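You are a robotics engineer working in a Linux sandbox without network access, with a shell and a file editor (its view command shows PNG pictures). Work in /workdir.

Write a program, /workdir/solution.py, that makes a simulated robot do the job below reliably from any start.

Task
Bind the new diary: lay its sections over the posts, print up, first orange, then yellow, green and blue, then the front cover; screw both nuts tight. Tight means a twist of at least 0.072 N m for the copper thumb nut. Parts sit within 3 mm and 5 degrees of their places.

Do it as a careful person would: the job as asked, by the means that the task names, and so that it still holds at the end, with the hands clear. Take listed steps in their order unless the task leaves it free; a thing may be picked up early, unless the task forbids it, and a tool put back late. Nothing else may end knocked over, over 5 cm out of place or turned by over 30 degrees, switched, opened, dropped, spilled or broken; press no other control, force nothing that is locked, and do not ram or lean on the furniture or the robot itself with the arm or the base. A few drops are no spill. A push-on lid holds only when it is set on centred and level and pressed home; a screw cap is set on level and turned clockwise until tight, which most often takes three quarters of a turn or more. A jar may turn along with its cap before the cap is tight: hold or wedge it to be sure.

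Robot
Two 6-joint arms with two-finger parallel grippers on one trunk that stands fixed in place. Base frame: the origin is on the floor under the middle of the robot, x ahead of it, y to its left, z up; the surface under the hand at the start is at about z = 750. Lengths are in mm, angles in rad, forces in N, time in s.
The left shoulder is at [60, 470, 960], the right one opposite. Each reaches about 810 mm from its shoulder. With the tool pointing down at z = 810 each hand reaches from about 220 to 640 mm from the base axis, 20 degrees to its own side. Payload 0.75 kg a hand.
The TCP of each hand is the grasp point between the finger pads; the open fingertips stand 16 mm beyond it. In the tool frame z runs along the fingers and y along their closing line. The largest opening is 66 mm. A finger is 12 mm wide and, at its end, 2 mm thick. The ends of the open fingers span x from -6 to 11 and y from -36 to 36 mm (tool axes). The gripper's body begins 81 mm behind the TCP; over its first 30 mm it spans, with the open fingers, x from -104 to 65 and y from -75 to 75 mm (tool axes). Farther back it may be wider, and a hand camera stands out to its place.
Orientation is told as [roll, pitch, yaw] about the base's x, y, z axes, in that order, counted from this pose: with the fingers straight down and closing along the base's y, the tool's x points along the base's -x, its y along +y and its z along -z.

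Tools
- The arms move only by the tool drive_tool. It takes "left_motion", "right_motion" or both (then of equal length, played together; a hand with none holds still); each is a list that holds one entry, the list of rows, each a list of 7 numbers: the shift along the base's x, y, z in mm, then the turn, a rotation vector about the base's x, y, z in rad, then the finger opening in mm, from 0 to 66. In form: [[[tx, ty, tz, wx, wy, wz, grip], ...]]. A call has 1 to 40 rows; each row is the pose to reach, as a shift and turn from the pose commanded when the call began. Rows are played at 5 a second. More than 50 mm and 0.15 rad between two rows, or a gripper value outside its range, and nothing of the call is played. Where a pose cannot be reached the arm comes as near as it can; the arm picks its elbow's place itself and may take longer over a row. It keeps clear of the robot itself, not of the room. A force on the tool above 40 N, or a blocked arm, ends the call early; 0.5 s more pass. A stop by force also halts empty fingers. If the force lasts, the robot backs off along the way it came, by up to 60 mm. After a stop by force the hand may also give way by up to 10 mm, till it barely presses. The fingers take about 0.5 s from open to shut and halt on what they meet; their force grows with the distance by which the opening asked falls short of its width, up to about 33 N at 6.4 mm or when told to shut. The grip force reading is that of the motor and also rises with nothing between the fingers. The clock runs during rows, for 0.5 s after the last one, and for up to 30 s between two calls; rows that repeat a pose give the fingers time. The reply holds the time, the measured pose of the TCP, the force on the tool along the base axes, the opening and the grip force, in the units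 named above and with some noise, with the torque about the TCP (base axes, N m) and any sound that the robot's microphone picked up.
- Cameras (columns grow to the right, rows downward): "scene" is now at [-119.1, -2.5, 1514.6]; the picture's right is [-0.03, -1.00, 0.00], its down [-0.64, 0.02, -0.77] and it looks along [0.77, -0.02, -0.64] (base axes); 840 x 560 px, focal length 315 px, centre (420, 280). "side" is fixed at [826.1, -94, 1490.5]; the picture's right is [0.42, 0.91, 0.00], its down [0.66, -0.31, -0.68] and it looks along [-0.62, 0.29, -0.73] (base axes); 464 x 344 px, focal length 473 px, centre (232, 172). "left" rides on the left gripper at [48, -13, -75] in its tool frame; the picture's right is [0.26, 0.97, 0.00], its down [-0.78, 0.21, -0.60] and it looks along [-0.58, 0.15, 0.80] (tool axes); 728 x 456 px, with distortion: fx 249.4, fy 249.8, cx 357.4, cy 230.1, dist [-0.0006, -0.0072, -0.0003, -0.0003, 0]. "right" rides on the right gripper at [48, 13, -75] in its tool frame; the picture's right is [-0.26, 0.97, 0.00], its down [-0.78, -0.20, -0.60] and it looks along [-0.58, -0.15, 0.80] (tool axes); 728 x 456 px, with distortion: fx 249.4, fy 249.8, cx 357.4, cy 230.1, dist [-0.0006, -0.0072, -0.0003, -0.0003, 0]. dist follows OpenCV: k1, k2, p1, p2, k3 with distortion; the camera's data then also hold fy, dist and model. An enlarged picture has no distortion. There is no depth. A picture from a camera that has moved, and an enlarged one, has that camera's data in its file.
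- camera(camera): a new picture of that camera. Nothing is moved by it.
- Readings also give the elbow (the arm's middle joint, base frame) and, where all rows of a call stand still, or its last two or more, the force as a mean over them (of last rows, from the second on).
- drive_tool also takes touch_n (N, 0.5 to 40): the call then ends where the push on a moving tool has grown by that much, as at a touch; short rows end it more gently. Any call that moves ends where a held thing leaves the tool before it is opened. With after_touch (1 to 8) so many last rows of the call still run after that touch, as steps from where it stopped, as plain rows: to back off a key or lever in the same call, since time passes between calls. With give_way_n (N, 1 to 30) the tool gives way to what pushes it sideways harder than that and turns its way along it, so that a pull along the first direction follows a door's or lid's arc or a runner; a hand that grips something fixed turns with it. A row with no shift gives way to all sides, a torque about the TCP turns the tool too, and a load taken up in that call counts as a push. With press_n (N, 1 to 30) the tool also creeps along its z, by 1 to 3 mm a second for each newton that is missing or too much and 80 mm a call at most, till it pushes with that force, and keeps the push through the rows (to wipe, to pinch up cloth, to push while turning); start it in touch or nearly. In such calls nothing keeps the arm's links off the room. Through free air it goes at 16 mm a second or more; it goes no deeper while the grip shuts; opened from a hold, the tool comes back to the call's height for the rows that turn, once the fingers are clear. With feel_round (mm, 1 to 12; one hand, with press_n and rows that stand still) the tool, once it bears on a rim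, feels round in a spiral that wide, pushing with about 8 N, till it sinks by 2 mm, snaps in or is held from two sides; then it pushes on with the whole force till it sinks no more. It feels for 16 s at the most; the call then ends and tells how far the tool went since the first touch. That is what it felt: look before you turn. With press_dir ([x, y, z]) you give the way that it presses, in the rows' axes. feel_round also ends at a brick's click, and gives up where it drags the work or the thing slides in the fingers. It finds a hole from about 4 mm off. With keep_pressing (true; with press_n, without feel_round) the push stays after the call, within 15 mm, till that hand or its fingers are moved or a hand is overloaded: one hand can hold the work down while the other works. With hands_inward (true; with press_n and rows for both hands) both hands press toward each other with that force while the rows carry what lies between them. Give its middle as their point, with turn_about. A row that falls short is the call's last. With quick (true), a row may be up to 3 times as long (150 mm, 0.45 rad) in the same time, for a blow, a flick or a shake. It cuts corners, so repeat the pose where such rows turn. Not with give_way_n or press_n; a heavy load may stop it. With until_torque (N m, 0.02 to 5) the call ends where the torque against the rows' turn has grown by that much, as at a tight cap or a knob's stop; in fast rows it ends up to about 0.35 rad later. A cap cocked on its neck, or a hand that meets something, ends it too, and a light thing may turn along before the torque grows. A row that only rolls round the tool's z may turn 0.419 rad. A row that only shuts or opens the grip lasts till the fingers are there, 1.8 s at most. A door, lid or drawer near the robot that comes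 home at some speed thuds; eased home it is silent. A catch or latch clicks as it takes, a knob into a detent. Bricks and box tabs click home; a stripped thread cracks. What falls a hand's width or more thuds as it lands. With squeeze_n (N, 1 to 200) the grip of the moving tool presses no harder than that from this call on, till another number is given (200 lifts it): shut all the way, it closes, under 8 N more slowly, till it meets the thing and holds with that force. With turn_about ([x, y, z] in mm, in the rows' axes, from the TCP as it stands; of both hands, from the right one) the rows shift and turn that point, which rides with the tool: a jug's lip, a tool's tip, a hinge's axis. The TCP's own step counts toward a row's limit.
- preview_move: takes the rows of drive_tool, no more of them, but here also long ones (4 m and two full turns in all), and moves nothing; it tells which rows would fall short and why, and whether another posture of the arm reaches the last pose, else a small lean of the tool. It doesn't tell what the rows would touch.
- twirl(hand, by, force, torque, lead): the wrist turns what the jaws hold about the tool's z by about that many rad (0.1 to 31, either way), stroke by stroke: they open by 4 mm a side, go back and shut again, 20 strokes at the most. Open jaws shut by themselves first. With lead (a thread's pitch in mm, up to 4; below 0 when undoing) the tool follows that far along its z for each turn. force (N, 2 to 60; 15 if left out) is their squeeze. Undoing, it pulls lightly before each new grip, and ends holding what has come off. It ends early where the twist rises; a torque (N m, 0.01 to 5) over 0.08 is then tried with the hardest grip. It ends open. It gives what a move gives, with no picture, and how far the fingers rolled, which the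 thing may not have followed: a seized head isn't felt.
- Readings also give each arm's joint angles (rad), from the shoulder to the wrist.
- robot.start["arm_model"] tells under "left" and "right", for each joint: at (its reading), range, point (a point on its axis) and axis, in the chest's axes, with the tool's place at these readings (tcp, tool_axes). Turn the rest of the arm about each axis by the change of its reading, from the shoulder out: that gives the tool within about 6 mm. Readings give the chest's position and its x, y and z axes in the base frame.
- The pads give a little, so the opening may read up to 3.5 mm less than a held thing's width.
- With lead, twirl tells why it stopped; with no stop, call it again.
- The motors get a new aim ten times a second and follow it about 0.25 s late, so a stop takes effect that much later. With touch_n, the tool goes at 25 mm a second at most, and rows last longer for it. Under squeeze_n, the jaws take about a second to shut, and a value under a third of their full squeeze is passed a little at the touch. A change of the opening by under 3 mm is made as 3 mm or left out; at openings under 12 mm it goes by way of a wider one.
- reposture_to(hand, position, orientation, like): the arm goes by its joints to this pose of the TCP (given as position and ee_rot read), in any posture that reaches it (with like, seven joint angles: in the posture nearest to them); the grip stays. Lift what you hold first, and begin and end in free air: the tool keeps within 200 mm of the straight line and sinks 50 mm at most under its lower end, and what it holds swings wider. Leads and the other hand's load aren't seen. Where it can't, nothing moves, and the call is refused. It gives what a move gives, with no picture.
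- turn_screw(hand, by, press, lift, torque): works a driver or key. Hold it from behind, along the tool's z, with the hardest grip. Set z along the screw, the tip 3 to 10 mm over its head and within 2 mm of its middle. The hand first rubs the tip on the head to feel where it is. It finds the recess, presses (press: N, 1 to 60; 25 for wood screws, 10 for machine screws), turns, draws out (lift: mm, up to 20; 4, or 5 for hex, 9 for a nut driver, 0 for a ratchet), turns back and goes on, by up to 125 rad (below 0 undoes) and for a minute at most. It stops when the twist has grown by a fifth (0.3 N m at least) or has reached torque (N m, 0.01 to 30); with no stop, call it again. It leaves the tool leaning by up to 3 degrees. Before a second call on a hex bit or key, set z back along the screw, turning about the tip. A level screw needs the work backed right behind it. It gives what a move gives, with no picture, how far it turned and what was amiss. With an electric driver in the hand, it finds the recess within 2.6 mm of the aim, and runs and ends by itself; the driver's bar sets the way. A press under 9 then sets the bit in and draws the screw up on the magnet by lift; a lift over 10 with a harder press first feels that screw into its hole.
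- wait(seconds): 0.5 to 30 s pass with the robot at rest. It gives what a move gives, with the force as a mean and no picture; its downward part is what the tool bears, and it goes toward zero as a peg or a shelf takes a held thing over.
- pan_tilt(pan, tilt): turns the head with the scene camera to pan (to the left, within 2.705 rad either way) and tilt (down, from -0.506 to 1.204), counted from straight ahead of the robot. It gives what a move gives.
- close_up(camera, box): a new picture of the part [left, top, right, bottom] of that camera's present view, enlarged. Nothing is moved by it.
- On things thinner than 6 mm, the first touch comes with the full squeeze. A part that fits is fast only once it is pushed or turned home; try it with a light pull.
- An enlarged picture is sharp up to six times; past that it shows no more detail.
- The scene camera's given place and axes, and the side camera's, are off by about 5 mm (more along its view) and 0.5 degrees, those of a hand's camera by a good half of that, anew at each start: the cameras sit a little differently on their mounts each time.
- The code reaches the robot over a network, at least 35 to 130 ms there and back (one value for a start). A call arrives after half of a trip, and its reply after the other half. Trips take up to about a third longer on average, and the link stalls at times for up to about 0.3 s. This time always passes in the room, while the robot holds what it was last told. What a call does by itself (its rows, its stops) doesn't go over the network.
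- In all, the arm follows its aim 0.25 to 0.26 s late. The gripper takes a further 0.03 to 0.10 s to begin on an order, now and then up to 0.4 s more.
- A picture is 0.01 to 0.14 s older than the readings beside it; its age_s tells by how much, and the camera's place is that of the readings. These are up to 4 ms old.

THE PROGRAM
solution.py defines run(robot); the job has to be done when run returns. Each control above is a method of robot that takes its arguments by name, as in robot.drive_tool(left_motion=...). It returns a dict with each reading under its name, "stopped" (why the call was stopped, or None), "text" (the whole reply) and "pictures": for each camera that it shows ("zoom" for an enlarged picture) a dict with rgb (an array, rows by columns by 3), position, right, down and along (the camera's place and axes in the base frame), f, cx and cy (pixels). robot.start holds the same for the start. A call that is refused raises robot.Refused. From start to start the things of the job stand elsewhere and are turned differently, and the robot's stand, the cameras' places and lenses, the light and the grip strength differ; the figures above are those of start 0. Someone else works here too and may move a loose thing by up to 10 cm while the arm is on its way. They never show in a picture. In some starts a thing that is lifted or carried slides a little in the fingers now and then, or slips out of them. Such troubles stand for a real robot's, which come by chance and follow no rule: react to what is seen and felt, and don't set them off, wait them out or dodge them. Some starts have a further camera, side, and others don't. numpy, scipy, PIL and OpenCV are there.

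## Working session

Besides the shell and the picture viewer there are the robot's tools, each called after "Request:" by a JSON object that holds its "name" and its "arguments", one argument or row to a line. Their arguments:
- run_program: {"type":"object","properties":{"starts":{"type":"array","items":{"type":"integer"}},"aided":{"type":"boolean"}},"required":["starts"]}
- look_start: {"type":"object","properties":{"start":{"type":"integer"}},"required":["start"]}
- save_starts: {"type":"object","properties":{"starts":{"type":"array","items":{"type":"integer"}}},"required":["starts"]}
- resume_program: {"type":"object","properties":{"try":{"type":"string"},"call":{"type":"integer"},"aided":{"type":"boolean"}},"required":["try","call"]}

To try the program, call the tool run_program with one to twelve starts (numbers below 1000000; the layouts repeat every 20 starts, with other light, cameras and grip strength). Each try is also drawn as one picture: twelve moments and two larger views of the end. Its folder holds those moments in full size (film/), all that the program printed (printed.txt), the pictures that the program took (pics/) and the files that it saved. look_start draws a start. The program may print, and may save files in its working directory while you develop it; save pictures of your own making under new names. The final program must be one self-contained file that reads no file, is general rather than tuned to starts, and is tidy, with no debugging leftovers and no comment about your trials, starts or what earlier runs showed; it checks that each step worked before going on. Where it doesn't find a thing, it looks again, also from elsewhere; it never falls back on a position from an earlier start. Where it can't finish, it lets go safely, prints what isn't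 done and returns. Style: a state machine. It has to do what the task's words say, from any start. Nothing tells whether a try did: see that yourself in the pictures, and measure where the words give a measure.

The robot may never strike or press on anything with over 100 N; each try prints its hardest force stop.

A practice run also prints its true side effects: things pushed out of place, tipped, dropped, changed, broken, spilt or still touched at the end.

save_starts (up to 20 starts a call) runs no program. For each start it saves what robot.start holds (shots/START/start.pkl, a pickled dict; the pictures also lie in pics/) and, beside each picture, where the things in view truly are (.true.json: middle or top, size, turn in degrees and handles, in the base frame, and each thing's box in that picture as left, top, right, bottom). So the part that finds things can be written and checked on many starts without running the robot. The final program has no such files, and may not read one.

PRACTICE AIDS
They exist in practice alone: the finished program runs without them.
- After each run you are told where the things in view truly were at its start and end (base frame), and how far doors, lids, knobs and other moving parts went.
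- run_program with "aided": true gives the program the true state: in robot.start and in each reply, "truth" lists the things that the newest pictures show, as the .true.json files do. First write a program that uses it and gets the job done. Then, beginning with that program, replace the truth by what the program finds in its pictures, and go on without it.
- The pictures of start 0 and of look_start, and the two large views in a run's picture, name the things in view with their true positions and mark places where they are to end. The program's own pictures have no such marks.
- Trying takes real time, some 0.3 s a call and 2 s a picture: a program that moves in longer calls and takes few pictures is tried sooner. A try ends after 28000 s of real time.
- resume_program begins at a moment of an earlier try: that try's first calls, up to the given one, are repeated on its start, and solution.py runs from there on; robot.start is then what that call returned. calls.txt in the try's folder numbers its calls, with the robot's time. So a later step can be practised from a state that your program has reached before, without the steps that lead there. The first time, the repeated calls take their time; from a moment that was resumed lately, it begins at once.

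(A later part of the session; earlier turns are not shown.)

View /workdir/tmp/layers.png

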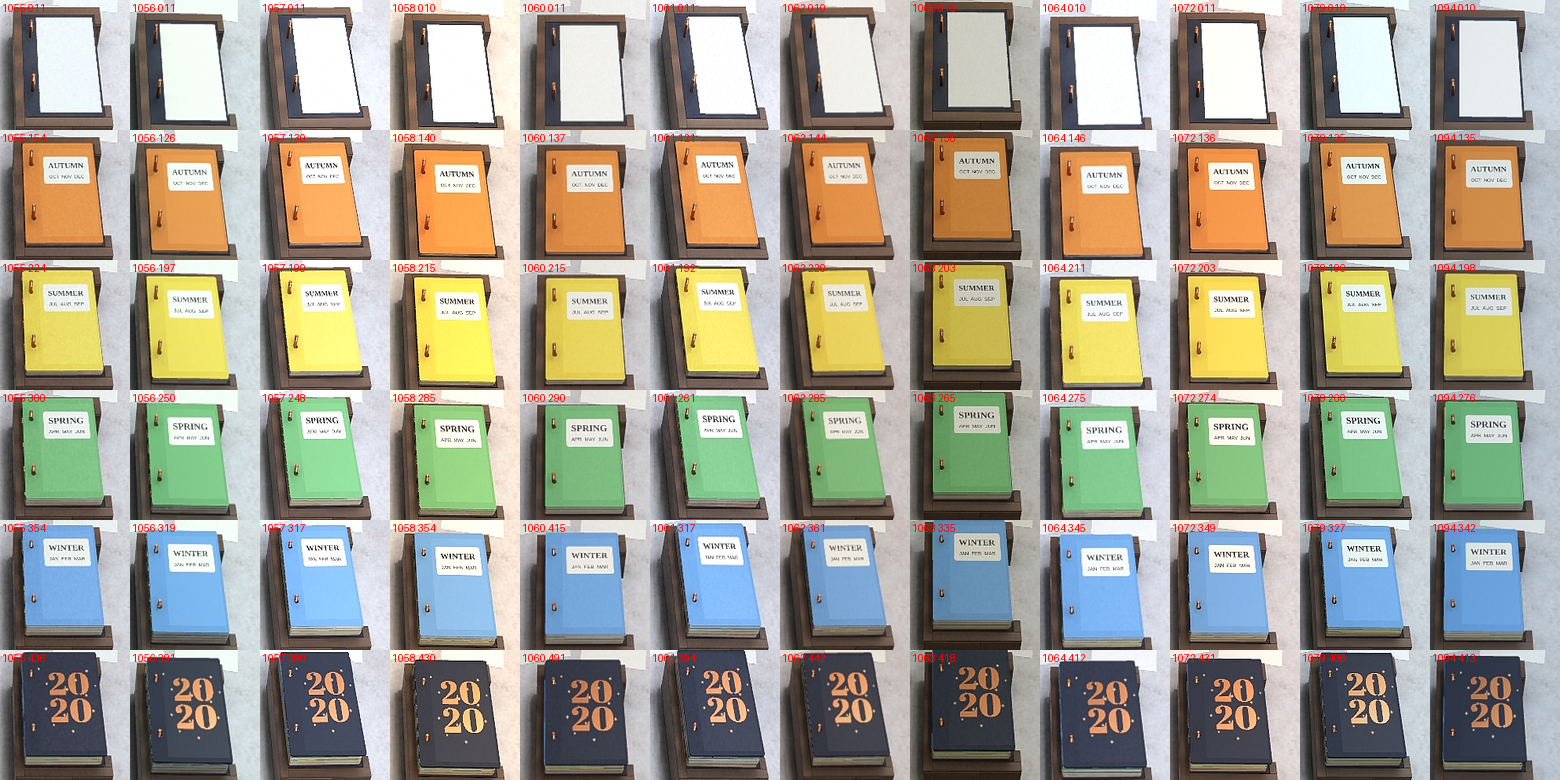

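```bash
cd /workdir; cmp solution.py runs/093_start1094/solution.py && echo "same as run"; grep -n -E '^(import|from) ' solution.py; grep -n -E 'open\(|pickle|imwrite|imread|np\.(save|load)|truth' solution.py; sed -n 1,14p solution.py
```

```text
same as run
6:from contextlib import suppress
7:from enum import Enum, auto
8:from functools import cache
10:import cv2
11:import numpy as np
12:from scipy.optimize import least_squares, linear_sum_assignment
13:from scipy.spatial import ConvexHull
14:from scipy.spatial.transform import Rotation
"""Binds the diary: four sections and the front cover go over the posts, then both thumb nuts are screwed tight.

Things are located by fitting their shapes to pictures. The arms' joint readings are first calibrated against the
cradle. `Binder` is the state machine. Lengths are in mm, angles in rad unless said otherwise.
"""
from contextlib import suppress
from enum import Enum, auto
from functools import cache

import cv2
import numpy as np
from scipy.optimize import least_squares, linear_sum_assignment
from scipy.spatial import ConvexHull
from scipy.spatial.transform import Rotation
```

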